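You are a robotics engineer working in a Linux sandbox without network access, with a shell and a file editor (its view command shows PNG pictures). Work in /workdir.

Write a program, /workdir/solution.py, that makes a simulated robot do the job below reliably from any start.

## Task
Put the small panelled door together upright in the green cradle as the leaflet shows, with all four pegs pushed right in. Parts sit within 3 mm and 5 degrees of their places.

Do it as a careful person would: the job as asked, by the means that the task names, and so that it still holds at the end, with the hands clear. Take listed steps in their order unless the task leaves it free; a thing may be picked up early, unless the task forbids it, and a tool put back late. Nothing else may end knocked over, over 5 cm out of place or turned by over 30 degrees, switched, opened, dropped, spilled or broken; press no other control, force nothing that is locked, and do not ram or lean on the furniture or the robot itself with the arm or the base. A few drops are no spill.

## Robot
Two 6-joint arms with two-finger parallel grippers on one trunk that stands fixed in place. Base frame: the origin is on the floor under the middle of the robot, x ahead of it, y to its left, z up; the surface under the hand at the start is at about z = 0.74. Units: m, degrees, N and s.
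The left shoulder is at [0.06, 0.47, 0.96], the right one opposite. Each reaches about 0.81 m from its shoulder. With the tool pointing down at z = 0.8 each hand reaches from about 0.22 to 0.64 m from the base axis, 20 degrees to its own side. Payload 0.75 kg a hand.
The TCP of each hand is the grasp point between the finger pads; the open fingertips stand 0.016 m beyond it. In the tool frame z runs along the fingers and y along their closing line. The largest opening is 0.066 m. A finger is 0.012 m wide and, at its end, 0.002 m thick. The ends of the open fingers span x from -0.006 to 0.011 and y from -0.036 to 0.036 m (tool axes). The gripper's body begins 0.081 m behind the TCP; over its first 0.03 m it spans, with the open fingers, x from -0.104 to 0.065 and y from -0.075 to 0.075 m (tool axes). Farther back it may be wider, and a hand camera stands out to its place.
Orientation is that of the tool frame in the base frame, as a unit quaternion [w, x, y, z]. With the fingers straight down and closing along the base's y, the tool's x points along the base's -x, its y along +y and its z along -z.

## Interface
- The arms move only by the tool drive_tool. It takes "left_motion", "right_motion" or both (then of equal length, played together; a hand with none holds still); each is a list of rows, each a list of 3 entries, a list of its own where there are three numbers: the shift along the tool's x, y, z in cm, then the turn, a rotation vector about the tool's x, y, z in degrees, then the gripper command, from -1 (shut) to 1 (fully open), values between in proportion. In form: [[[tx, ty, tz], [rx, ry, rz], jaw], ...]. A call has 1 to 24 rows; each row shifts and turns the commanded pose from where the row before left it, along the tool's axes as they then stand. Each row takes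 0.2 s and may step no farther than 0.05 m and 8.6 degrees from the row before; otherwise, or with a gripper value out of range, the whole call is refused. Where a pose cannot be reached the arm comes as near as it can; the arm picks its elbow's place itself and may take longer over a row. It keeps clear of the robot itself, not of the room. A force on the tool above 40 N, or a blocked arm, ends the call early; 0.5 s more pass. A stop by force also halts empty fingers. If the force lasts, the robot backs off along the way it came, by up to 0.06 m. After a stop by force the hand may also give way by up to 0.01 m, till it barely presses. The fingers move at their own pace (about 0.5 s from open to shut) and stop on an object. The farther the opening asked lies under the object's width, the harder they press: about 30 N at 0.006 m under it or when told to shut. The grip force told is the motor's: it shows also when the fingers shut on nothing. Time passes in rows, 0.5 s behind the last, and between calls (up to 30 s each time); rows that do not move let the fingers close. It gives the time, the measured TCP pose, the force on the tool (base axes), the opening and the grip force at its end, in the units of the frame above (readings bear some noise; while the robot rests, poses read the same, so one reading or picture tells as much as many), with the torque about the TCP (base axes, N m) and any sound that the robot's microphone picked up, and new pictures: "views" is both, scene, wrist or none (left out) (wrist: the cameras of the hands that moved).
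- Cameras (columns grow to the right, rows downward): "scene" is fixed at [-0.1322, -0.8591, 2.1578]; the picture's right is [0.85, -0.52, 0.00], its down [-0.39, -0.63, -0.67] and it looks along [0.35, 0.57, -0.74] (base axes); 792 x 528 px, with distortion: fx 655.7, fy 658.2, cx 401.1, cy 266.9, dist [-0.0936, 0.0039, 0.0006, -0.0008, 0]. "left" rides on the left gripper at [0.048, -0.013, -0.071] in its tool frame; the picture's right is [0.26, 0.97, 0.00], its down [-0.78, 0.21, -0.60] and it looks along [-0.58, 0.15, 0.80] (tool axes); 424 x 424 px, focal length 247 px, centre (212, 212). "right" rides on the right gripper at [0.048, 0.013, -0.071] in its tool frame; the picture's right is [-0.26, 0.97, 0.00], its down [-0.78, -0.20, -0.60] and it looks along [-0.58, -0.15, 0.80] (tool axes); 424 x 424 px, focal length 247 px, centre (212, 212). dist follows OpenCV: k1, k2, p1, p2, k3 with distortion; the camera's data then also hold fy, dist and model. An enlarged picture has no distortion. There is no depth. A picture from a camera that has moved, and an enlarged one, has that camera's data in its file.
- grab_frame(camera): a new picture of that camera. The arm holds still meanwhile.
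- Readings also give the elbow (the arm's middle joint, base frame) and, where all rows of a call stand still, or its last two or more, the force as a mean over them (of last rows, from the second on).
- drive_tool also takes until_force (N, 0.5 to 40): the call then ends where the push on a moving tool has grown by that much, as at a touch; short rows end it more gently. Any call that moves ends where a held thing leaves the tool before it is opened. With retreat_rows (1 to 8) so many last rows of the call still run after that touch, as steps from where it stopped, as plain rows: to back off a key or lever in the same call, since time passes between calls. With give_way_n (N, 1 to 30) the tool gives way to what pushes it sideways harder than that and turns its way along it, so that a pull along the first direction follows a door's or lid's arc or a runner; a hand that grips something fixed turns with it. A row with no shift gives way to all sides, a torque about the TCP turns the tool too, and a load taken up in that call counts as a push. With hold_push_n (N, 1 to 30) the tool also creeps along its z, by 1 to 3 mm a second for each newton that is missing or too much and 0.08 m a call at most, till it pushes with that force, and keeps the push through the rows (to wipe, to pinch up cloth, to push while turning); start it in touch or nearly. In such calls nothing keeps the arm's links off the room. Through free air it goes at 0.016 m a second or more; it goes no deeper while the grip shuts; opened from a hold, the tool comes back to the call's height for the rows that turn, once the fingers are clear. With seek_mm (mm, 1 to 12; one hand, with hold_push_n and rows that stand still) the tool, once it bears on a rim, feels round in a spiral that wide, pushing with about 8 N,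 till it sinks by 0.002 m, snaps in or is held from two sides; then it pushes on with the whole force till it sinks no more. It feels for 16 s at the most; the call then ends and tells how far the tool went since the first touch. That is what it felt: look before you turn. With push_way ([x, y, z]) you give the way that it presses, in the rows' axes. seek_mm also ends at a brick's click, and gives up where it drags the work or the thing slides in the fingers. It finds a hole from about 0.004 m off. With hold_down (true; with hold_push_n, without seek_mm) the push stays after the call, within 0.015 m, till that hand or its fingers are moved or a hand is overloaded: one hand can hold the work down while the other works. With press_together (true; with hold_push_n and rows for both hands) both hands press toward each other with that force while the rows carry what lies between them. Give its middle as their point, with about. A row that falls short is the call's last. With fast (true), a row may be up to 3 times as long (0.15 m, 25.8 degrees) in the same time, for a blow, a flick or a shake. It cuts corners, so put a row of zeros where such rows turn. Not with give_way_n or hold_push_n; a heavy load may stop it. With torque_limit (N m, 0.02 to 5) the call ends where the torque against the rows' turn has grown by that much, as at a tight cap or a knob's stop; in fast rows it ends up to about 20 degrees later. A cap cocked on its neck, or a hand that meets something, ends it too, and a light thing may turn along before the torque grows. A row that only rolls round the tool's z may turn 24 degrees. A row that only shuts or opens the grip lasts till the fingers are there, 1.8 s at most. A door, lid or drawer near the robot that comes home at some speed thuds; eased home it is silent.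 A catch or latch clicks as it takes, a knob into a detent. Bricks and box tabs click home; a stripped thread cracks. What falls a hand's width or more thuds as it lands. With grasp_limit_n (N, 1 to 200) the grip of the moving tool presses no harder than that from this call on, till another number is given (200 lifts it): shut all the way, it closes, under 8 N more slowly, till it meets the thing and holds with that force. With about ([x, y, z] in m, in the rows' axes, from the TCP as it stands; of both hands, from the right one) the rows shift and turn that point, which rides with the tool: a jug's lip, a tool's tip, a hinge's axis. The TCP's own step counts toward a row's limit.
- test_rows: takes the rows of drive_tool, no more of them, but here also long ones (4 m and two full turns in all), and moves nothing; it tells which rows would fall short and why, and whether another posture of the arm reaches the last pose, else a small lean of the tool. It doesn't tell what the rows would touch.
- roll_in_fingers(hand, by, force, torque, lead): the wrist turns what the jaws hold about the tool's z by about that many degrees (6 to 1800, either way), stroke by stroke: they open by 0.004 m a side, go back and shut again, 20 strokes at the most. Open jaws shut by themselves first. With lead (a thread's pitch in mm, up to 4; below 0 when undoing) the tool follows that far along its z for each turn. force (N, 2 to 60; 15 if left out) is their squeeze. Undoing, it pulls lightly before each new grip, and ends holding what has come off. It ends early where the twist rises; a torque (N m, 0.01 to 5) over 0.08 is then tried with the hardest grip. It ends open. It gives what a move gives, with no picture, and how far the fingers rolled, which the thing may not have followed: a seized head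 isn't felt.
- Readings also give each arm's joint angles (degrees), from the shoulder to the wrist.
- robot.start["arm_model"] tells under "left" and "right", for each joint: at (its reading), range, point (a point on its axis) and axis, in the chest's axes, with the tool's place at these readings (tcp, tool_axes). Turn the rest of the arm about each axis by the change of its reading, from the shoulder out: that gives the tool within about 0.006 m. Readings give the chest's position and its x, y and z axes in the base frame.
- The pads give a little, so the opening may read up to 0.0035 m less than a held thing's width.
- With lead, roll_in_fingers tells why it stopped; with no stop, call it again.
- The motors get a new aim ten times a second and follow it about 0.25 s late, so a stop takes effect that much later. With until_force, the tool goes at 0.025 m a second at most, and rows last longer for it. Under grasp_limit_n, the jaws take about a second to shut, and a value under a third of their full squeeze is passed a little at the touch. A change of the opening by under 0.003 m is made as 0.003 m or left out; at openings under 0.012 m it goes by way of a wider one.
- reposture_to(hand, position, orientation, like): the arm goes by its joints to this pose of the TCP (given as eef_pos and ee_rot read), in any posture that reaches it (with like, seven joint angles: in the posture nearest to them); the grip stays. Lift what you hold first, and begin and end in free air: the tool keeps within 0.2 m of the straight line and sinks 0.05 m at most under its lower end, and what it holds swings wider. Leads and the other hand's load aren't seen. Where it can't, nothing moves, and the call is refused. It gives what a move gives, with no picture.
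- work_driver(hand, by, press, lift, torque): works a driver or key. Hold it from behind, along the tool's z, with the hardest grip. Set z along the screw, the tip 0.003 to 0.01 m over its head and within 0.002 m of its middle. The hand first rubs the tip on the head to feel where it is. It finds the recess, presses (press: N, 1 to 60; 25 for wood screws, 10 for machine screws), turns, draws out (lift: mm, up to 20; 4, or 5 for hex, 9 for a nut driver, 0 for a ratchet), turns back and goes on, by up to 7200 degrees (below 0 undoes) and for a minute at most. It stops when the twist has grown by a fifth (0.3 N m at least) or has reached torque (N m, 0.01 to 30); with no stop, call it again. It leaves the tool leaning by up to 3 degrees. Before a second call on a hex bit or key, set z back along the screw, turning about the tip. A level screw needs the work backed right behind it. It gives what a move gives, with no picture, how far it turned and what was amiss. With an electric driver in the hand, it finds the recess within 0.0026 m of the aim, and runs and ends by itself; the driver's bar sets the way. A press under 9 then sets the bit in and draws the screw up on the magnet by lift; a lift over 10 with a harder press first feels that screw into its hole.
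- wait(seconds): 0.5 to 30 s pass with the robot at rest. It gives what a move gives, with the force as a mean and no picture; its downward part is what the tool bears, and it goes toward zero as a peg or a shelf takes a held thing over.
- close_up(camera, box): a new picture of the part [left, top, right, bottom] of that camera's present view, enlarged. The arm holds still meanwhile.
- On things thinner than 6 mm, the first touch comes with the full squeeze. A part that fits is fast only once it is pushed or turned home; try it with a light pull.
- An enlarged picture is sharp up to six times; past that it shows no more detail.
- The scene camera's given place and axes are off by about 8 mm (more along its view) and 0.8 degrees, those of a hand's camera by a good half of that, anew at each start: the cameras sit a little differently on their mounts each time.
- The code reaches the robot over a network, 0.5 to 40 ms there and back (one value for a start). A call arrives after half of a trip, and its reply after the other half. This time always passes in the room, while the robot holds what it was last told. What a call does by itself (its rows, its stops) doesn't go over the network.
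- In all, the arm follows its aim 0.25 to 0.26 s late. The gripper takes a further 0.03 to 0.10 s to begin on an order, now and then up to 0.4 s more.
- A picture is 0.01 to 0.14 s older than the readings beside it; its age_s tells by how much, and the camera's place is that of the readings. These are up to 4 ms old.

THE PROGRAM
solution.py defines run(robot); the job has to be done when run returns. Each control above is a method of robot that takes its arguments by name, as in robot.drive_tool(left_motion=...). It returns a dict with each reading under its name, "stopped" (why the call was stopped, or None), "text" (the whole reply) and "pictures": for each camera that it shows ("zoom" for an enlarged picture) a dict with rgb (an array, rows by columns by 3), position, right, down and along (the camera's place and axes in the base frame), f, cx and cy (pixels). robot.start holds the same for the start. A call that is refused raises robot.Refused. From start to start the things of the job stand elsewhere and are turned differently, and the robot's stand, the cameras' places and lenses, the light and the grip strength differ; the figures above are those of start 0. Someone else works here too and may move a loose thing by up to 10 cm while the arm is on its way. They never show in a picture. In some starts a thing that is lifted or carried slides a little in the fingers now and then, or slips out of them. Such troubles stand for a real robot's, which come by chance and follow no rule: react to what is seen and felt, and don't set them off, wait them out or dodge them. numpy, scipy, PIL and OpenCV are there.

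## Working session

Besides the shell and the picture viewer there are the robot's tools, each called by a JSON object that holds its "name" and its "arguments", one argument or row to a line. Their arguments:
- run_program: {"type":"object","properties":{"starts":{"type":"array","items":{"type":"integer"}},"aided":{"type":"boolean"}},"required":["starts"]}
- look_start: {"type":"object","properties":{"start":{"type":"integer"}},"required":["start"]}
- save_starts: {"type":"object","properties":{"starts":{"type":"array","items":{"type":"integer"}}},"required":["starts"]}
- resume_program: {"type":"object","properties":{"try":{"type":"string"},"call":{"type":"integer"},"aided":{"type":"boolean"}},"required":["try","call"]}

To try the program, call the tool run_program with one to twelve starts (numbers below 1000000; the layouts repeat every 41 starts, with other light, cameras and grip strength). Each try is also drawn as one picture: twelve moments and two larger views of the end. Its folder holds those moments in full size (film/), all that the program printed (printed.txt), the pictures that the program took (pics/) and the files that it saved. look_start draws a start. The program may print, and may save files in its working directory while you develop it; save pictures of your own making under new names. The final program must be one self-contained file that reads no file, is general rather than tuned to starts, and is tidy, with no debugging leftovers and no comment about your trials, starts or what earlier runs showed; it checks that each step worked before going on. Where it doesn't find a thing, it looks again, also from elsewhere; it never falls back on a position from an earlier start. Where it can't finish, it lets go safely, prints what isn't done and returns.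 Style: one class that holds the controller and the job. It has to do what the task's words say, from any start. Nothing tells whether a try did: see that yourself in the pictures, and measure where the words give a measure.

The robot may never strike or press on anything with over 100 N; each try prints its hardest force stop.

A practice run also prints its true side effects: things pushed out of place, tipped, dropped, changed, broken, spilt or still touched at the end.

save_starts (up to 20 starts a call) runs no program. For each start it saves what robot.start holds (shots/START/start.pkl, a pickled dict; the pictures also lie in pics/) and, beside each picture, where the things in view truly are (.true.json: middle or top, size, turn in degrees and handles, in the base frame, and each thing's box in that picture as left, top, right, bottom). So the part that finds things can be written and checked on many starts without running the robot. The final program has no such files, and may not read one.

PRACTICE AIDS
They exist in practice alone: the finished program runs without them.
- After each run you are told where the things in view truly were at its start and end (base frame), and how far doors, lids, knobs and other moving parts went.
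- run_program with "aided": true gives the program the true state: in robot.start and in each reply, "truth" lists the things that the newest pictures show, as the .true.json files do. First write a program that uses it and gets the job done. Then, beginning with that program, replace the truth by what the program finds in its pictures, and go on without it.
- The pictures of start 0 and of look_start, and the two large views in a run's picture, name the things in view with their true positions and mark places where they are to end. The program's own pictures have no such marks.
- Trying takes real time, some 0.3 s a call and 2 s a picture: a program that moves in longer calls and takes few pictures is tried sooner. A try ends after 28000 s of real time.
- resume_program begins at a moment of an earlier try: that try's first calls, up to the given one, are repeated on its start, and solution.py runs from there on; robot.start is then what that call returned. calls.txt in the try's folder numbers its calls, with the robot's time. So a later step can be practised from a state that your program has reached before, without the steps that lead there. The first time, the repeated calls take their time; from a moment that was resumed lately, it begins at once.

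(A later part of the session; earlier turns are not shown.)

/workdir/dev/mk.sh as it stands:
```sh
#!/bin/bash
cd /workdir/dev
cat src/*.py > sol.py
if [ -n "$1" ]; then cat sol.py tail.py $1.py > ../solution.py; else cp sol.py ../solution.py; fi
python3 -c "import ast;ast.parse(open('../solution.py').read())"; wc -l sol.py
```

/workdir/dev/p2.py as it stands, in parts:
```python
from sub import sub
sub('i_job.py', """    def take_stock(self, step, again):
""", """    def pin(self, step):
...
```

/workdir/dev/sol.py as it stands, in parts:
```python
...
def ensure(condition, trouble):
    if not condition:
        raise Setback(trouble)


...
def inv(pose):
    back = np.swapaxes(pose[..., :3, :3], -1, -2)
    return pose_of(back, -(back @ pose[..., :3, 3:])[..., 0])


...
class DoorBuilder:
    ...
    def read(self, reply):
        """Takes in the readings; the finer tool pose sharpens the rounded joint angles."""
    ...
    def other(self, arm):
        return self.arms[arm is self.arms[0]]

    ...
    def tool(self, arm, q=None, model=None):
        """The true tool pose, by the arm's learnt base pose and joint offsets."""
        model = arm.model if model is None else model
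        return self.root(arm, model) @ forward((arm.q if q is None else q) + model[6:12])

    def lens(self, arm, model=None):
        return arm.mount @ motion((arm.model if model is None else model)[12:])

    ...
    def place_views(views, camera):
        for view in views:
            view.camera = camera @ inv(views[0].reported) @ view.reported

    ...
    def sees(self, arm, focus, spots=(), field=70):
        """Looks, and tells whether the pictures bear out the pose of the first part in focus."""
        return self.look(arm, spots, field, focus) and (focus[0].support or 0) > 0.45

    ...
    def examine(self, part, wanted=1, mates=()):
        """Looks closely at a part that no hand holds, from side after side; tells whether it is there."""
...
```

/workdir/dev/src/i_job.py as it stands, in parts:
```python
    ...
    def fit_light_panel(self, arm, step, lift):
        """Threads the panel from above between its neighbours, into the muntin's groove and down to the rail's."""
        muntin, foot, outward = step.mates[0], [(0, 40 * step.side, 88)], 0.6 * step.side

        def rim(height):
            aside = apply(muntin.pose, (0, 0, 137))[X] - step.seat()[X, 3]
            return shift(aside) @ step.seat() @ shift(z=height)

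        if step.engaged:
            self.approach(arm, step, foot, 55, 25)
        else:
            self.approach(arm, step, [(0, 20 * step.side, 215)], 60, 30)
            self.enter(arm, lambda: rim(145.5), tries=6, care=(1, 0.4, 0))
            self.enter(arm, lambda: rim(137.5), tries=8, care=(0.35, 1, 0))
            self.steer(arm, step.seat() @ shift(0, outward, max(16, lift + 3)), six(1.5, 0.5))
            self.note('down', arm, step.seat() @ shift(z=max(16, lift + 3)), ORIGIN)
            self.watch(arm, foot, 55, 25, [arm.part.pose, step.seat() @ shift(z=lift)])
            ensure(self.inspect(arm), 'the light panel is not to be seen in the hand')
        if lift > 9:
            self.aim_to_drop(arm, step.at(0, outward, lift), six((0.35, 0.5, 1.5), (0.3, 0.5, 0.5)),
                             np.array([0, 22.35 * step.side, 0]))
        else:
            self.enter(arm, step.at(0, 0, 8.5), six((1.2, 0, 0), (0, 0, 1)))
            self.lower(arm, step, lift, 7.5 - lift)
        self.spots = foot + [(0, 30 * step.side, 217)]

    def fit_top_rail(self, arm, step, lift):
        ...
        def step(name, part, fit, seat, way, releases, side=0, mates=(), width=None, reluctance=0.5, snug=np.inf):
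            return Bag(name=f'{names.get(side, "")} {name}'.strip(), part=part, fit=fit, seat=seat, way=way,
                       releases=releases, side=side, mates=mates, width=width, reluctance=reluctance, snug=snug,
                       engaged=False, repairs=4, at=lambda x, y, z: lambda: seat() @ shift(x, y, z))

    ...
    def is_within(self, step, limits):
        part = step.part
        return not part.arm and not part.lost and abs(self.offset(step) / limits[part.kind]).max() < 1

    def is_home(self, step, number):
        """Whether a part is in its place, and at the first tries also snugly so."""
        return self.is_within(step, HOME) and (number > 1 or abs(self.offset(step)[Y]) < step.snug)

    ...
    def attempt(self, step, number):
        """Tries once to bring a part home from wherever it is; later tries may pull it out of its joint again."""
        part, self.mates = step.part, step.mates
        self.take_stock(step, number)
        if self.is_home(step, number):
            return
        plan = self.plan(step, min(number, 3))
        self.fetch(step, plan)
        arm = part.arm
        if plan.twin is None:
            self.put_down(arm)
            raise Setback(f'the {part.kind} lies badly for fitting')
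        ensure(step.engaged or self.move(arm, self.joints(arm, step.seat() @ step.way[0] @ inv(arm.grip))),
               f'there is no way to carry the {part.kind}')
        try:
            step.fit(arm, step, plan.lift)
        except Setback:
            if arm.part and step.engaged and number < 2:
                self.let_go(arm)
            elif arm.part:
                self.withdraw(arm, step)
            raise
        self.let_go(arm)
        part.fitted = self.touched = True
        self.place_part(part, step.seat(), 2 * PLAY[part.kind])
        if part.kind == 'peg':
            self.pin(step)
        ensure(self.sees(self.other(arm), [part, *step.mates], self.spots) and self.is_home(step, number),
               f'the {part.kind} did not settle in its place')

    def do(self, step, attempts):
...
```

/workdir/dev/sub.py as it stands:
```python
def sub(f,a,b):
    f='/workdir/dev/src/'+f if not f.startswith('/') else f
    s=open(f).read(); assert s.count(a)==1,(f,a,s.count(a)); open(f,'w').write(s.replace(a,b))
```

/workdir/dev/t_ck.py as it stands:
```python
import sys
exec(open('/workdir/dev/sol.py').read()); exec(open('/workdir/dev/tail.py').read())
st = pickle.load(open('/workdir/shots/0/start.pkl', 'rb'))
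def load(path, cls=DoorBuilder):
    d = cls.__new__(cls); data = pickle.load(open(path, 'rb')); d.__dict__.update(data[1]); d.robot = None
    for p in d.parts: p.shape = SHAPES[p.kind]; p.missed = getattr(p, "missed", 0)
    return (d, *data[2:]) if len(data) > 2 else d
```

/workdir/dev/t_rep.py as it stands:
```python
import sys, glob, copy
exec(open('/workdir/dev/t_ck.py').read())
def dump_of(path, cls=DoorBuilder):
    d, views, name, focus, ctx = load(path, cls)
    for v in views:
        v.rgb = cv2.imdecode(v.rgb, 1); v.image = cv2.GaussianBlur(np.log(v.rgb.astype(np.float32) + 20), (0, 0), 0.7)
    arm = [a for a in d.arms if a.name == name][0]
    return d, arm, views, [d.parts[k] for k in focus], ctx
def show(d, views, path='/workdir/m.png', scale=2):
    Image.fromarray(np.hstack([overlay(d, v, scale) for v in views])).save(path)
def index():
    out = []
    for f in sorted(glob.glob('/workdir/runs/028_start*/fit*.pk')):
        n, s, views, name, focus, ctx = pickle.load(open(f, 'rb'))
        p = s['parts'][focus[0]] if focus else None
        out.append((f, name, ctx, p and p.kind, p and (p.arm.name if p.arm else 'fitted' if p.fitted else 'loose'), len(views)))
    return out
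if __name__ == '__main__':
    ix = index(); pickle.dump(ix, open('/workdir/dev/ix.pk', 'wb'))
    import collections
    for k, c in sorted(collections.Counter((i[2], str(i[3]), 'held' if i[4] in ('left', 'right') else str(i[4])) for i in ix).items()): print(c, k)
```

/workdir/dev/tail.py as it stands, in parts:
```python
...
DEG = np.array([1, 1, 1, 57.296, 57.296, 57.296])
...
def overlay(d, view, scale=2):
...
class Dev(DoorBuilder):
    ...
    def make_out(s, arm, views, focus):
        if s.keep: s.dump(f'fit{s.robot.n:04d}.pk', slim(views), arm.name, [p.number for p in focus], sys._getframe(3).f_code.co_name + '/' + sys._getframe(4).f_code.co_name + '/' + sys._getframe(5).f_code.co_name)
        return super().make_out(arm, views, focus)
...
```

View /workdir/m.png

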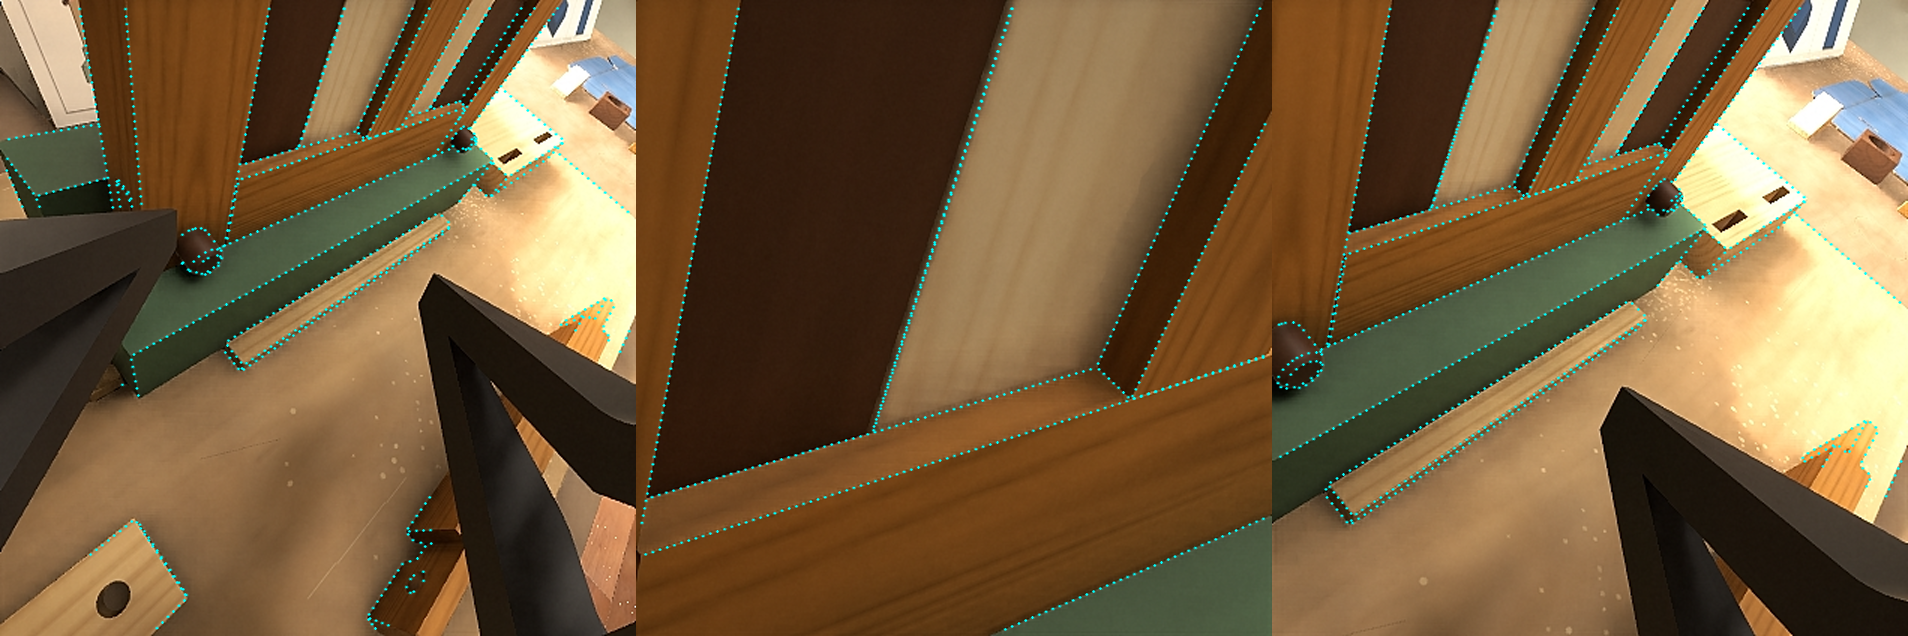

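```bash
cd /workdir/dev; cat > p3.py <<'EOF'
from sub import sub
sub('i_job.py', """        self.spots = foot + [(0, 30 * step.side, 217)]
""", """        self.spots = ()
""")
sub('i_job.py', """        ensure(self.sees(self.other(arm), [part, *step.mates], self.spots) and self.is_home(step, number),
               f'the {part.kind} did not settle in its place')
""", """        seen = (self.sees(self.other(arm), [part, *step.mates], self.spots) if self.spots
                else self.examine(part, mates=step.mates))
        ensure(seen and self.is_home(step, number), f'the {part.kind} did not settle in its place')
""")
sub('i_job.py', """        part = step.part
        return not part.arm and not part.lost and abs(self.offset(step) / limits[part.kind]).max() < 1
""", """        \"\"\"Whether a part lies within limits of its place; as it can't lie too deep, that side counts half.\"\"\"
        part, offset = step.part, self.offset(step)
        offset[Z] = max(offset[Z], -offset[Z] / 2)
        return not part.arm and not part.lost and abs(offset / limits[part.kind]).max() < 1
""")
EOF
python3 p3.py; ./mk.sh x7; timeout 500 python3 t_mock.py 520,20,1 2>&1 | tail -20
```

```text
2052 sol.py
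LAYOUT 520,20,1
  0 bottom rail ok sim 47 cpu 1 cost 6.0 lift 0 dt=0.7 left 20 [ 0. 30. 28.] [ 0.   -0.5  -0.87]
  1 stile ok sim 99 cpu 6 cost 8.9 lift 0 dt=4.8 left 35.8 [ -3.   0. 155.] [-0.5   0.   -0.87] right 35.8 [-3.  0. 75.] [ 0.92 -0.   -0.38]
  2 stile ok sim 60 cpu 1 cost 3.5 lift 0 dt=0.5 left 20.0 [ 0.  0. 75.] [ 0.   -0.71 -0.71]
      UNSEEN right peg 1 sees
  3 peg ok sim 65 cpu 2 cost 10.7 lift 0 dt=0.8 left 14 [-2. -1. 24.] [ 0.79 -0.23 -0.56]
      UNSEEN right peg 1 sees
  4 peg ok sim 56 cpu 2 cost 9.9 lift 0 dt=0.9 left 14 [-2.  1. 24.] [ 0.79  0.23 -0.56]
  5 muntin ok sim 67 cpu 1 cost 3.3 lift 0 dt=0.5 left 30 [-3.  0. 45.] [ 0.61  0.   -0.79]
  6 panel ok sim 73 cpu 2 cost 5.3 lift 0 dt=0.4 right 44.7 [  1.   0. 126.] [ 0.97  0.   -0.26]
  7 panel ok sim 111 cpu 5 cost 12.4 lift 0 dt=1.9 right 6.5 [  0. -10.  65.] [ 0.    0.97 -0.26] left 44.7 [  1.   0. 126.] [ 0.97  0.   -0.26]
  8 panel ok sim 80 cpu 3 cost 7.8 lift 31 dt=1.8 right 44.7 [  5.   0. 126.] [ 0.92  0.   -0.38]
  9 panel ok sim 82 cpu 2 cost 8.4 lift 31 dt=1.6 right 44.7 [  1.   0. 126.] [1. 0. 0.]
  10 top rail ok sim 72 cpu 1 cost 5.1 lift 0 dt=0.3 left 20 [ 0. 30.  9.] [ 0.   -0.61 -0.79]
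  11 peg ok sim 52 cpu 2 cost 9.0 lift 0 dt=1.3 left 14 [-1. -2. 22.] [ 0.97 -0.24 -0.1 ]
      UNSEEN right peg 0 sees
  12 peg ok sim 54 cpu 2 cost 8.3 lift 0 dt=1.7 left 14 [ 0.  0. 22.] [ 1. -0. -0.]
  total 920.4999999999995 303 194
```

{"name": "run_program", "arguments": {
  "starts": [41,42,43,44,47,48,49,50],
  "aided": true
}}

```text
start 41: the program ran to its end; ended at 1451 s after 697 calls; force stops 0; side effects: none; picture: runs/029_start41/film.png
truly, at the start (base frame, m): wide bottom rail middle [0.42, 0.02, 0.781], turned -90.0 degrees; narrow top rail middle [0.355, 0.02, 0.777], turned -90.0 degrees; oak stile middle [0.56, 0.37, 0.864], turned -90.0 degrees; oak stile middle [0.56, 0.295, 0.864], turned -90.0 degrees; oak muntin middle [0.56, 0.225, 0.832], turned -90.0 degrees; walnut panel middle [0.49, -0.205, 0.833], turned -90.0 degrees; maple panel middle [0.49, -0.295, 0.833], turned -90.0 degrees; maple panel middle [0.57, -0.205, 0.833], turned -90.0 degrees; walnut panel middle [0.57, -0.295, 0.833], turned -90.0 degrees; walnut peg middle [0.43, 0.355, 0.775], turned -90.0 degrees; walnut peg middle [0.43, 0.305, 0.775], turned -90.0 degrees; walnut peg middle [0.43, 0.255, 0.775], turned -90.0 degrees; walnut peg middle [0.43, 0.205, 0.775], turned -90.0 degrees; door cradle middle [0.52, 0.02, 0.797], turned -90.0 degrees; panelled door kit board middle [0.47, 0.02, 0.767], turned -90.0 degrees
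truly, at the end (base frame, m): wide bottom rail middle [0.521, 0.02, 0.817], turned -90.0 degrees; narrow top rail middle [0.52, 0.02, 0.987], turned -90.0 degrees; oak stile middle [0.52, -0.087, 0.9], turned 90.0 degrees; oak stile middle [0.521, 0.127, 0.9], turned -90.0 degrees; oak muntin middle [0.521, 0.02, 0.904], turned -90.0 degrees; walnut panel middle [0.521, -0.056, 0.904], turned -90.0 degrees; maple panel middle [0.521, -0.011, 0.904], turned -90.0 degrees; maple panel middle [0.521, 0.049, 0.904], turned -90.0 degrees; walnut panel middle [0.521, 0.095, 0.904], turned -90.0 degrees; walnut peg middle [0.514, 0.127, 0.987], turned 77.0 degrees; walnut peg middle [0.513, -0.087, 0.987], turned -62.0 degrees; walnut peg middle [0.513, 0.127, 0.817], turned -108.0 degrees; walnut peg middle [0.513, -0.087, 0.817], turned 91.0 degrees; oak drawer pull middle [0.405, -0.69, 0.754], turned 87.0 degrees
left lower peg: the peg is not to be seen in the hand
The door is together and pegged.

start 42: the program ran to its end; ended at 1787 s after 858 calls; force stops 0; side effects: none; picture: runs/029_start42/film.png
truly, at the start (base frame, m): wide bottom rail middle [0.42, 0.02, 0.781], turned -90.0 degrees; narrow top rail middle [0.355, 0.02, 0.777], turned -90.0 degrees; oak stile middle [0.56, 0.37, 0.864], turned -90.0 degrees; oak stile middle [0.56, 0.295, 0.864], turned -90.0 degrees; oak muntin middle [0.56, 0.225, 0.832], turned -90.0 degrees; walnut panel middle [0.49, -0.205, 0.833], turned -90.0 degrees; maple panel middle [0.49, -0.295, 0.833], turned -90.0 degrees; maple panel middle [0.57, -0.205, 0.833], turned -90.0 degrees; walnut panel middle [0.57, -0.295, 0.833], turned -90.0 degrees; walnut peg middle [0.43, 0.355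, 0.775], turned -90.0 degrees; walnut peg middle [0.43, 0.305, 0.775], turned -90.0 degrees; walnut peg middle [0.43, 0.255, 0.775], turned -90.0 degrees; walnut peg middle [0.43, 0.205, 0.775], turned -90.0 degrees; door cradle middle [0.52, 0.02, 0.797], turned -90.0 degrees; panelled door kit board middle [0.47, 0.02, 0.767], turned -90.0 degrees
truly, at the end (base frame, m): wide bottom rail middle [0.521, 0.019, 0.817], turned -90.0 degrees; narrow top rail middle [0.521, 0.019, 0.987], turned -90.0 degrees; oak stile middle [0.521, -0.088, 0.9], turned 90.0 degrees; oak stile middle [0.521, 0.126, 0.9], turned -90.0 degrees; oak muntin middle [0.521, 0.018, 0.904], turned -90.0 degrees; walnut panel middle [0.521, -0.057, 0.904], turned -90.0 degrees; maple panel middle [0.521, -0.011, 0.904], turned -90.0 degrees; maple panel middle [0.521, 0.048, 0.904], turned -90.0 degrees; walnut panel middle [0.521, 0.094, 0.904], turned -90.0 degrees; walnut peg middle [0.514, 0.126, 0.987], turned 74.0 degrees; walnut peg middle [0.514, -0.089, 0.987], turned 73.0 degrees; walnut peg middle [0.513, 0.126, 0.817], turned -108.0 degrees; walnut peg middle [0.513, -0.088, 0.817], turned 92.0 degrees; oak drawer pull middle [0.405, -0.69, 0.754], turned 87.0 degrees
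bottom rail: the bottom rail did not settle in its place
bottom rail: the fingers missed the bottom rail
left light panel: the panel slid in the fingers
right upper peg: the peg does not go into its joint
The door is together and pegged.

start 43: the program ran to its end; ended at 1506 s after 730 calls; force stops 0; side effects: none; picture: runs/029_start43/film.png
truly, at the start (base frame, m): wide bottom rail middle [0.42, 0.02, 0.781], turned -90.0 degrees; narrow top rail middle [0.355, 0.02, 0.777], turned -90.0 degrees; oak stile middle [0.56, 0.37, 0.864], turned -90.0 degrees; oak stile middle [0.56, 0.295, 0.864], turned -90.0 degrees; oak muntin middle [0.56, 0.225, 0.832], turned -90.0 degrees; walnut panel middle [0.49, -0.205, 0.833], turned -90.0 degrees; maple panel middle [0.49, -0.295, 0.833], turned -90.0 degrees; maple panel middle [0.57, -0.205, 0.833], turned -90.0 degrees; walnut panel middle [0.57, -0.295, 0.833], turned -90.0 degrees; walnut peg middle [0.43, 0.355, 0.775], turned -90.0 degrees; walnut peg middle [0.43, 0.305, 0.775], turned -90.0 degrees; walnut peg middle [0.43, 0.255, 0.775], turned -90.0 degrees; walnut peg middle [0.43, 0.205, 0.775], turned -90.0 degrees; door cradle middle [0.52, 0.02, 0.797], turned -90.0 degrees; panelled door kit board middle [0.47, 0.02, 0.767], turned -90.0 degrees
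truly, at the end (base frame, m): wide bottom rail middle [0.52, 0.02, 0.817], turned -90.0 degrees; narrow top rail middle [0.52, 0.02, 0.987], turned -90.0 degrees; oak stile middle [0.52, -0.087, 0.9], turned 90.0 degrees; oak stile middle [0.52, 0.127, 0.9], turned -90.0 degrees; oak muntin middle [0.52, 0.02, 0.904], turned -90.0 degrees; walnut panel middle [0.52, -0.055, 0.904], turned -90.0 degrees; maple panel middle [0.52, -0.01, 0.904], turned -90.0 degrees; maple panel middle [0.52, 0.05, 0.904], turned -90.0 degrees; walnut panel middle [0.52, 0.095, 0.904], turned -90.0 degrees; walnut peg middle [0.513, 0.127, 0.987], turned 77.0 degrees; walnut peg middle [0.513, -0.087, 0.987], turned -73.0 degrees; walnut peg middle [0.513, 0.127, 0.817], turned -84.0 degrees; walnut peg middle [0.513, -0.087, 0.817], turned -89.0 degrees; oak drawer pull middle [0.405, -0.69, 0.754], turned 87.0 degrees
left stile: the stile slid in the fingers
left light panel: the panel slid in the fingers
The door is together and pegged.

start 44: the program ran to its end; ended at 1527 s after 751 calls; force stops 0; side effects: none; picture: runs/029_start44/film.png
truly, at the start (base frame, m): wide bottom rail middle [0.42, 0.02, 0.781], turned -90.0 degrees; narrow top rail middle [0.355, 0.02, 0.777], turned -90.0 degrees; oak stile middle [0.56, 0.37, 0.864], turned -90.0 degrees; oak stile middle [0.56, 0.295, 0.864], turned -90.0 degrees; oak muntin middle [0.56, 0.225, 0.832], turned -90.0 degrees; walnut panel middle [0.49, -0.205, 0.833], turned -90.0 degrees; maple panel middle [0.49, -0.295, 0.833], turned -90.0 degrees; maple panel middle [0.57, -0.205, 0.833], turned -90.0 degrees; walnut panel middle [0.57, -0.295, 0.833], turned -90.0 degrees; walnut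 peg middle [0.43, 0.355, 0.775], turned -90.0 degrees; walnut peg middle [0.43, 0.305, 0.775], turned -90.0 degrees; walnut peg middle [0.43, 0.255, 0.775], turned -90.0 degrees; walnut peg middle [0.43, 0.205, 0.775], turned -90.0 degrees; door cradle middle [0.52, 0.02, 0.797], turned -90.0 degrees; panelled door kit board middle [0.47, 0.02, 0.767], turned -90.0 degrees
truly, at the end (base frame, m): wide bottom rail middle [0.52, 0.02, 0.817], turned -90.0 degrees; narrow top rail middle [0.52, 0.02, 0.987], turned -90.0 degrees; oak stile middle [0.52, -0.087, 0.9], turned 90.0 degrees; oak stile middle [0.52, 0.128, 0.9], turned -90.0 degrees; oak muntin middle [0.52, 0.019, 0.904], turned -90.0 degrees; walnut panel middle [0.52, -0.056, 0.904], turned -90.0 degrees; maple panel middle [0.52, -0.01, 0.904], turned -90.0 degrees; maple panel middle [0.52, 0.049, 0.904], turned -90.0 degrees; walnut panel middle [0.52, 0.095, 0.904], turned -90.0 degrees; walnut peg middle [0.512, 0.127, 0.817], turned 95.0 degrees; walnut peg middle [0.513, -0.087, 0.817], turned 93.0 degrees; oak drawer pull middle [0.405, -0.69, 0.754], turned 87.0 degrees
The door is together and pegged.

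start 47: the program crashed; ended at 18 s after 7 calls; force stops 0; side effects: none; picture: runs/029_start47/film.png
truly, at the start (base frame, m): wide bottom rail middle [0.42, 0.02, 0.781], turned -90.0 degrees; narrow top rail middle [0.355, 0.02, 0.777], turned -90.0 degrees; oak stile middle [0.56, 0.37, 0.864], turned -90.0 degrees; oak stile middle [0.56, 0.295, 0.864], turned -90.0 degrees; oak muntin middle [0.56, 0.225, 0.832], turned -90.0 degrees; walnut panel middle [0.49, -0.205, 0.833], turned -90.0 degrees; maple panel middle [0.49, -0.295, 0.833], turned -90.0 degrees; maple panel middle [0.57, -0.205, 0.833], turned -90.0 degrees; walnut panel middle [0.57, -0.295, 0.833], turned -90.0 degrees; walnut peg middle [0.43, 0.355, 0.775], turned -90.0 degrees; walnut peg middle [0.43, 0.305, 0.775], turned -90.0 degrees; walnut peg middle [0.43, 0.255, 0.775], turned -90.0 degrees; walnut peg middle [0.43, 0.205, 0.775], turned -90.0 degrees; door cradle middle [0.52, 0.02, 0.797], turned -90.0 degrees; panelled door kit board middle [0.47, 0.02, 0.767], turned -90.0 degrees
truly, at the end (base frame, m): wide bottom rail middle [0.42, 0.02, 0.781], turned -90.0 degrees; narrow top rail middle [0.355, 0.02, 0.777], turned -90.0 degrees; oak stile middle [0.56, 0.37, 0.864], turned -90.0 degrees; oak stile middle [0.56, 0.295, 0.864], turned -90.0 degrees; oak muntin middle [0.56, 0.225, 0.832], turned -90.0 degrees; walnut panel middle [0.49, -0.205, 0.833], turned -90.0 degrees; maple panel middle [0.49, -0.295, 0.833], turned -90.0 degrees; maple panel middle [0.57, -0.205, 0.833], turned -90.0 degrees; walnut panel middle [0.57, -0.295, 0.833], turned -90.0 degrees; walnut peg middle [0.43, 0.355, 0.775], turned -90.0 degrees; walnut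 peg middle [0.43, 0.255, 0.775], turned -90.0 degrees; walnut peg middle [0.43, 0.205, 0.775], turned -90.0 degrees; door cradle middle [0.52, 0.02, 0.797], turned -90.0 degrees; panelled door kit board middle [0.47, 0.02, 0.767], turned -90.0 degrees; oak drawer pull middle [0.405, -0.69, 0.754], turned 87.0 degrees; panelled door leaflet middle [0.792, 0.042, 0.873], turned -102.0 degrees
Traceback (most recent call last):
  File "solution.py", line 2216, in run
    d.work()
    ~~~~~~^^
  File "solution.py", line 2037, in work
    views = [view for arm in self.arms for view in self.survey(arm)]
                                                   ~~~~~~~~~~~^^^^^
  File "solution.py", line 1229, in survey
    if self.face(arm, (x, y * arm.side, z), heading, dip, distance, roll * arm.side) and self.look(arm):
                                                                                         ~~~~~~~~~^^^^^
  File "solution.py", line 2158, in look
    ok = super().look(arm, spots, field, focus); r = s.last_fit
  File "solution.py", line 1048, in look
    return self.make_out(arm, views, focus)
           ~~~~~~~~~~~~~^^^^^^^^^^^^^^^^^^^
  File "solution.py", line 2145, in make_out
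    return super().make_out(arm, views, focus)
           ~~~~~~~~~~~~~~~~^^^^^^^^^^^^^^^^^^^
  File "solution.py", line 1062, in make_out
    result = self.fit_boldly(views, result, doubt, [*focus, self.parts[1]])
  File "solution.py", line 997, in fit_boldly
    needed = {part.number: result.support[part.number] + (0.3 if part.rest is not None else 0.12) for part in parts}
                           ^^^^^^^^^^^^^^
AttributeError: 'types.SimpleNamespace' object has no attribute 'support'

start 48: the program ran to its end; ended at 1534 s after 737 calls; force stops 0; side effects: none; picture: runs/029_start48/film.png
truly, at the start (base frame, m): wide bottom rail middle [0.42, 0.02, 0.781], turned -90.0 degrees; narrow top rail middle [0.355, 0.02, 0.777], turned -90.0 degrees; oak stile middle [0.56, 0.37, 0.864], turned -90.0 degrees; oak stile middle [0.56, 0.295, 0.864], turned -90.0 degrees; oak muntin middle [0.56, 0.225, 0.832], turned -90.0 degrees; walnut panel middle [0.49, -0.205, 0.833], turned -90.0 degrees; maple panel middle [0.49, -0.295, 0.833], turned -90.0 degrees; maple panel middle [0.57, -0.205, 0.833], turned -90.0 degrees; walnut panel middle [0.57, -0.295, 0.833], turned -90.0 degrees; walnut peg middle [0.43, 0.355, 0.775], turned -90.0 degrees; walnut peg middle [0.43, 0.305, 0.775], turned -90.0 degrees; walnut peg middle [0.43, 0.255, 0.775], turned -90.0 degrees; walnut peg middle [0.43, 0.205, 0.775], turned -90.0 degrees; door cradle middle [0.52, 0.02, 0.797], turned -90.0 degrees; panelled door kit board middle [0.47, 0.02, 0.767], turned -90.0 degrees
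truly, at the end (base frame, m): wide bottom rail middle [0.52, 0.02, 0.817], turned -90.0 degrees; narrow top rail middle [0.52, 0.02, 0.987], turned -90.0 degrees; oak stile middle [0.52, -0.087, 0.9], turned 90.0 degrees; oak stile middle [0.52, 0.127, 0.9], turned -90.0 degrees; oak muntin middle [0.52, 0.02, 0.904], turned -90.0 degrees; walnut panel middle [0.52, -0.056, 0.904], turned -90.0 degrees; maple panel middle [0.52, -0.01, 0.904], turned -90.0 degrees; maple panel middle [0.52, 0.05, 0.904], turned -90.0 degrees; walnut panel middle [0.52, 0.095, 0.904], turned -90.0 degrees; walnut peg middle [0.513, 0.127, 0.987], turned 74.0 degrees; walnut peg middle [0.513, -0.087, 0.987], turned -63.0 degrees; walnut peg middle [0.512, 0.127, 0.817], turned -86.0 degrees; walnut peg middle [0.512, -0.087, 0.817], turned 92.0 degrees; oak drawer pull middle [0.405, -0.69, 0.754], turned 87.0 degrees
The door is together and pegged.

start 49: the program ran to its end; ended at 1438 s after 697 calls; force stops 0; side effects: none; picture: runs/029_start49/film.png
truly, at the start (base frame, m): wide bottom rail middle [0.42, 0.07, 0.781], turned -90.0 degrees; narrow top rail middle [0.355, 0.07, 0.777], turned -90.0 degrees; oak stile middle [0.56, 0.42, 0.864], turned -90.0 degrees; oak stile middle [0.56, 0.345, 0.864], turned -90.0 degrees; oak muntin middle [0.56, 0.275, 0.832], turned -90.0 degrees; walnut panel middle [0.49, -0.155, 0.833], turned -90.0 degrees; maple panel middle [0.49, -0.245, 0.833], turned -90.0 degrees; maple panel middle [0.57, -0.155, 0.833], turned -90.0 degrees; walnut panel middle [0.57, -0.245, 0.833], turned -90.0 degrees; walnut peg middle [0.43, 0.405, 0.775], turned -90.0 degrees; walnut peg middle [0.43, 0.355, 0.775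], turned -90.0 degrees; walnut peg middle [0.43, 0.305, 0.775], turned -90.0 degrees; walnut peg middle [0.43, 0.255, 0.775], turned -90.0 degrees; door cradle middle [0.52, 0.07, 0.797], turned -90.0 degrees; panelled door kit board middle [0.47, 0.07, 0.767], turned -90.0 degrees
truly, at the end (base frame, m): wide bottom rail middle [0.52, 0.07, 0.817], turned -90.0 degrees; narrow top rail middle [0.52, 0.069, 0.987], turned -90.0 degrees; oak stile middle [0.52, -0.037, 0.9], turned 90.0 degrees; oak stile middle [0.52, 0.177, 0.9], turned -90.0 degrees; oak muntin middle [0.52, 0.069, 0.904], turned -90.0 degrees; walnut panel middle [0.52, -0.006, 0.904], turned -90.0 degrees; maple panel middle [0.52, 0.039, 0.904], turned -90.0 degrees; maple panel middle [0.52, 0.099, 0.904], turned 90.0 degrees; walnut panel middle [0.52, 0.145, 0.904], turned -90.0 degrees; walnut peg middle [0.513, 0.177, 0.987], turned 84.0 degrees; walnut peg middle [0.513, -0.038, 0.987], turned -31.0 degrees; walnut peg middle [0.513, 0.177, 0.817], turned -107.0 degrees; walnut peg middle [0.513, -0.037, 0.817], turned 92.0 degrees; oak drawer pull middle [0.405, -0.64, 0.754], turned 87.0 degrees; walnut candle block middle [0.485, -0.65, 0.754], turned 98.0 degrees
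The door is together and pegged.

start 50: the program ran to its end; ended at 1508 s after 742 calls; force stops 0; side effects: none; picture: runs/029_start50/film.png
truly, at the start (base frame, m): wide bottom rail middle [0.42, 0.02, 0.781], turned -90.0 degrees; narrow top rail middle [0.355, 0.02, 0.777], turned -90.0 degrees; oak stile middle [0.56, 0.37, 0.864], turned -90.0 degrees; oak stile middle [0.56, 0.295, 0.864], turned -90.0 degrees; oak muntin middle [0.56, 0.225, 0.832], turned -90.0 degrees; walnut panel middle [0.49, -0.205, 0.833], turned -90.0 degrees; maple panel middle [0.49, -0.295, 0.833], turned -90.0 degrees; maple panel middle [0.57, -0.205, 0.833], turned -90.0 degrees; walnut panel middle [0.57, -0.295, 0.833], turned -90.0 degrees; walnut peg middle [0.43, 0.355, 0.775], turned -90.0 degrees; walnut peg middle [0.43, 0.305, 0.775], turned -90.0 degrees; walnut peg middle [0.43, 0.255, 0.775], turned -90.0 degrees; walnut peg middle [0.43, 0.205, 0.775], turned -90.0 degrees; door cradle middle [0.52, 0.02, 0.797], turned -90.0 degrees; panelled door kit board middle [0.47, 0.02, 0.767], turned -90.0 degrees
truly, at the end (base frame, m): wide bottom rail middle [0.52, 0.019, 0.817], turned -90.0 degrees; narrow top rail middle [0.52, 0.019, 0.987], turned -90.0 degrees; oak stile middle [0.52, -0.088, 0.9], turned 90.0 degrees; oak stile middle [0.52, 0.126, 0.9], turned -90.0 degrees; oak muntin middle [0.52, 0.019, 0.904], turned -90.0 degrees; walnut panel middle [0.52, -0.056, 0.904], turned -90.0 degrees; maple panel middle [0.52, -0.011, 0.904], turned -90.0 degrees; maple panel middle [0.52, 0.049, 0.904], turned -90.0 degrees; walnut panel middle [0.52, 0.095, 0.904], turned -90.0 degrees; walnut peg middle [0.513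, 0.126, 0.987], turned 73.0 degrees; walnut peg middle [0.513, -0.087, 0.987], turned -73.0 degrees; walnut peg middle [0.513, 0.126, 0.817], turned 106.0 degrees; walnut peg middle [0.513, -0.088, 0.817], turned 93.0 degrees; oak drawer pull middle [0.405, -0.69, 0.754], turned 87.0 degrees
right upper peg: the peg did not settle in its place
The door is together and pegged.
```

```bash
cd /workdir/dev; cat /workdir/runs/029_start47/log.txt | cut -c1-200; ls /workdir/runs/029_start47 /workdir/runs/029_start47/pics; cat /workdir/runs/029_start47/calls.txt | cut -c1-200; tail -22 /workdir/runs/029_start44/log.txt | cut -c1-200; grep -h "STEP 12" /workdir/runs/029_start*/log.txt | cut -c1-80
```

```text
/workdir/runs/029_start47:
calls.txt
film
film.png
fit0007.pk
pics
printed.txt
solution.py

/workdir/runs/029_start47/pics:
000_left.json
000_left.png
000_right.json
000_right.png
000_scene.json
000_scene.png
007_scene.json
007_scene.png
010_left.json
010_left.png
1 4.2 s drive_tool
2 5.8 s reposture_to
3 9.7 s drive_tool
4 11.6 s reposture_to
5 11.7 s grab_frame
6 17.6 s drive_tool
7 17.6 s grab_frame
[720 t=1471 r=1022]     press [ 3.44  0.38  0.16 -0.3   0.   -0.  ] F [-2.9  3.6  0.4] w 12.6
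[721 t=1473 r=1025]     lowered [ 1.97  0.78 -0.23 -0.25  0.08 -0.07] F [-3.2  4.7  2. ] w 12.6
[723 t=1473 r=1026] look right True q=0.90 n=1 dt=0.3 cam [-0.09 -0.05  0.09  0.03  0.03 -0.03] weak {} 
        focus None [ 0.02  0.05  0.05  0.01  0.01 -0.01] sd [0.42 0.58 0.4  0.37 0.33 1.57]
[727 t=1479 r=1032] look right True q=0.89 n=1 dt=1.0 cam [ 0.02 -0.12 -0.05  0.04  0.03  0.02] weak {} 
        focus 0.77 [-1.38  0.76 -0.47  0.03 -2.76 -0.49] sd [0.22 0.38 0.28 0.36 0.34 0.13]
[727 t=1479 r=1032] STEP 12 True MB 468 offset [-0.43  0.46 -0.01 -0.63 -2.39  0.01] peg true [ -7. 108. 228.] yaw 80.0 tilt 93 est-true [-0.15 -0.24 -0.37] rot [ -0.34 -92.51  -0.51]
[728 t=1481 r=1033] CHECKPOINT 12
[728 t=1481 r=1033] CHECK_ON {} True
[733 t=1488 r=1037] look left True q=0.90 n=1 dt=1.0 cam [0.12 0.11 0.   0.   0.   0.03] weak {} 
        focus 0.79 [-0.17  0.26 -0.21 -0.05 -1.74 -1.63] sd [0.2  0.32 0.26 0.37 0.33 0.11]
[737 t=1495 r=1043] look right True q=0.86 n=1 dt=1.1 cam [ 0.1   0.2   0.05 -0.02 -0.02  0.01] weak {'peg14': 0.54} 
        focus 0.78 [-0.24 -0.14 -0.37  0.08 -2.31  0.5 ] sd [0.2  0.31 0.23 0.33 0.32 0.12]
[741 t=1501 r=1048] look left True q=0.92 n=1 dt=1.1 cam [ 0.09 -0.04 -0.08 -0.02  0.04  0.01] weak {} 
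        focus 0.76 [-0.32 -0.1  -0.52 -0.06 -2.26 -0.76] sd [0.2  0.26 0.17 0.37 0.34 0.11]
[745 t=1508 r=1054] look right True q=0.87 n=1 dt=1.3 cam [ 0.27 -0.07  0.15  0.05 -0.05 -0.01] weak {} 
        focus 0.74 [-0.14  0.13 -0.63  0.06 -2.93  0.22] sd [0.2  0.25 0.15 0.31 0.3  0.11]
[745 t=1508 r=1054] FINAL 
   left upper peg [-0.26  0.15  0.32 -1.52 -1.82 -0.  ] 
   right upper peg [-0.31  0.18  0.33  0.29 -2.29  0.01] 
   left lower peg [-0.56  0.03  0.94 -0.73 -2.28  0.  ] 
   right lower peg [-0.66  0.07  0.64  0.24 -2.94  0.  ]
[674 t=1401 r=979] STEP 12 True MB 479 offset [-0.44  0.31  0.15 -0.06 -2.31 -0.
[833 t=1732 r=1262] STEP 12 True MB 500 offset [-1.51  1.91 -0.55 -0.01 -2.31  0
[707 t=1459 r=1036] STEP 12 True MB 463 offset [-0.4   0.3   0.53 -0.39 -2.34  0
[727 t=1479 r=1032] STEP 12 True MB 468 offset [-0.43  0.46 -0.01 -0.63 -2.39  0
[713 t=1484 r=1053] STEP 12 True MB 460 offset [-0.43  0.25  0.28 -0.29 -2.27  0
[674 t=1389 r=967] STEP 12 True MB 466 offset [-0.41  0.41  0.26 -0.38 -2.45  0.
[720 t=1464 r=1046] STEP 12 True MB 470 offset [-0.61  0.39  0.13 -0.84 -2.81  0cat: /workdir/runs/029_start47/log.txt: No such file or directory
```

View /workdir/runs/029_start44/film.png

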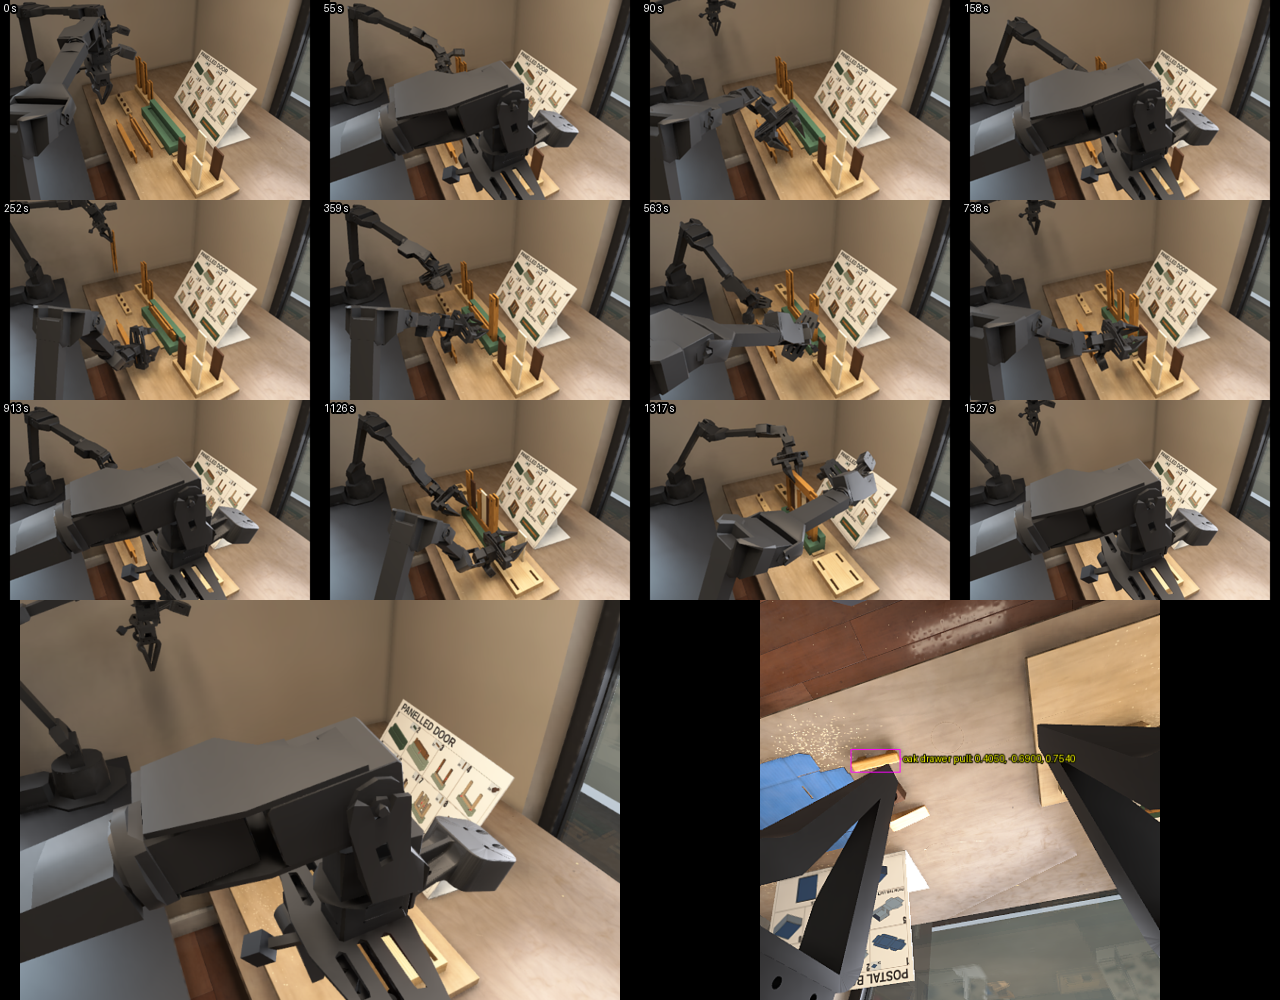

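```bash
cd /workdir/dev; cat > r9.py <<'EOF'
exec(open('/workdir/dev/t_rep.py').read().split("if __name__")[0])
d, arm, views, focus, _ = dump_of('/workdir/runs/029_start47/fit0007.pk')
print(inv(d.base), arm.q)
camera = d.tool(arm) @ d.lens(arm); d.place_views(views, camera)
a = overlay(d, views[0], 1.25)
b = np.array(Image.open('/workdir/runs/029_start47/pics/007_scene.png').convert('RGB'))
a = cv2.resize(a, (528, 528))
Image.fromarray(np.hstack([a, b])).save('/workdir/m.png')
orig = d.first_guess
def fg(*a):
    c = orig(*a); print('guess', c[-1] * DEG); return c
d.first_guess = fg
om = d.marks
def mk(*a, **k):
    m = om(*a, **k); print('marks', len(m.owner), end='; '); return m
d.marks = mk
of = d.fit
def fit(*a):
    r = of(*a); print('fit', r.quality); return r
d.fit = fit
print(d.make_out(arm, views, focus))
EOF
python3 r9.py 2>&1 | tail -20
```

```text
[[  1.     0.01   0.   515.58]
 [ -0.01   1.     0.    -0.78]
 [  0.     0.     1.   759.  ]
 [  0.     0.     0.     1.  ]] [-50.03  12.29  92.24   8.18  61.65 -11.31]
marks 800; guess [-19.2   -6.43  17.62  -1.9   -2.47   1.47]
marks 666; marks 0; fit 0
marks 800; guess [-18.54   5.12  16.27  -0.15  -2.55   0.72]
marks 0; fit 0
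Traceback (most recent call last):
  File "/workdir/dev/r9.py", line 21, in <module>
    print(d.make_out(arm, views, focus))
          ~~~~~~~~~~^^^^^^^^^^^^^^^^^^^
  File "<string>", line 1062, in make_out
  File "<string>", line 997, in fit_boldly
AttributeError: 'types.SimpleNamespace' object has no attribute 'support'
```

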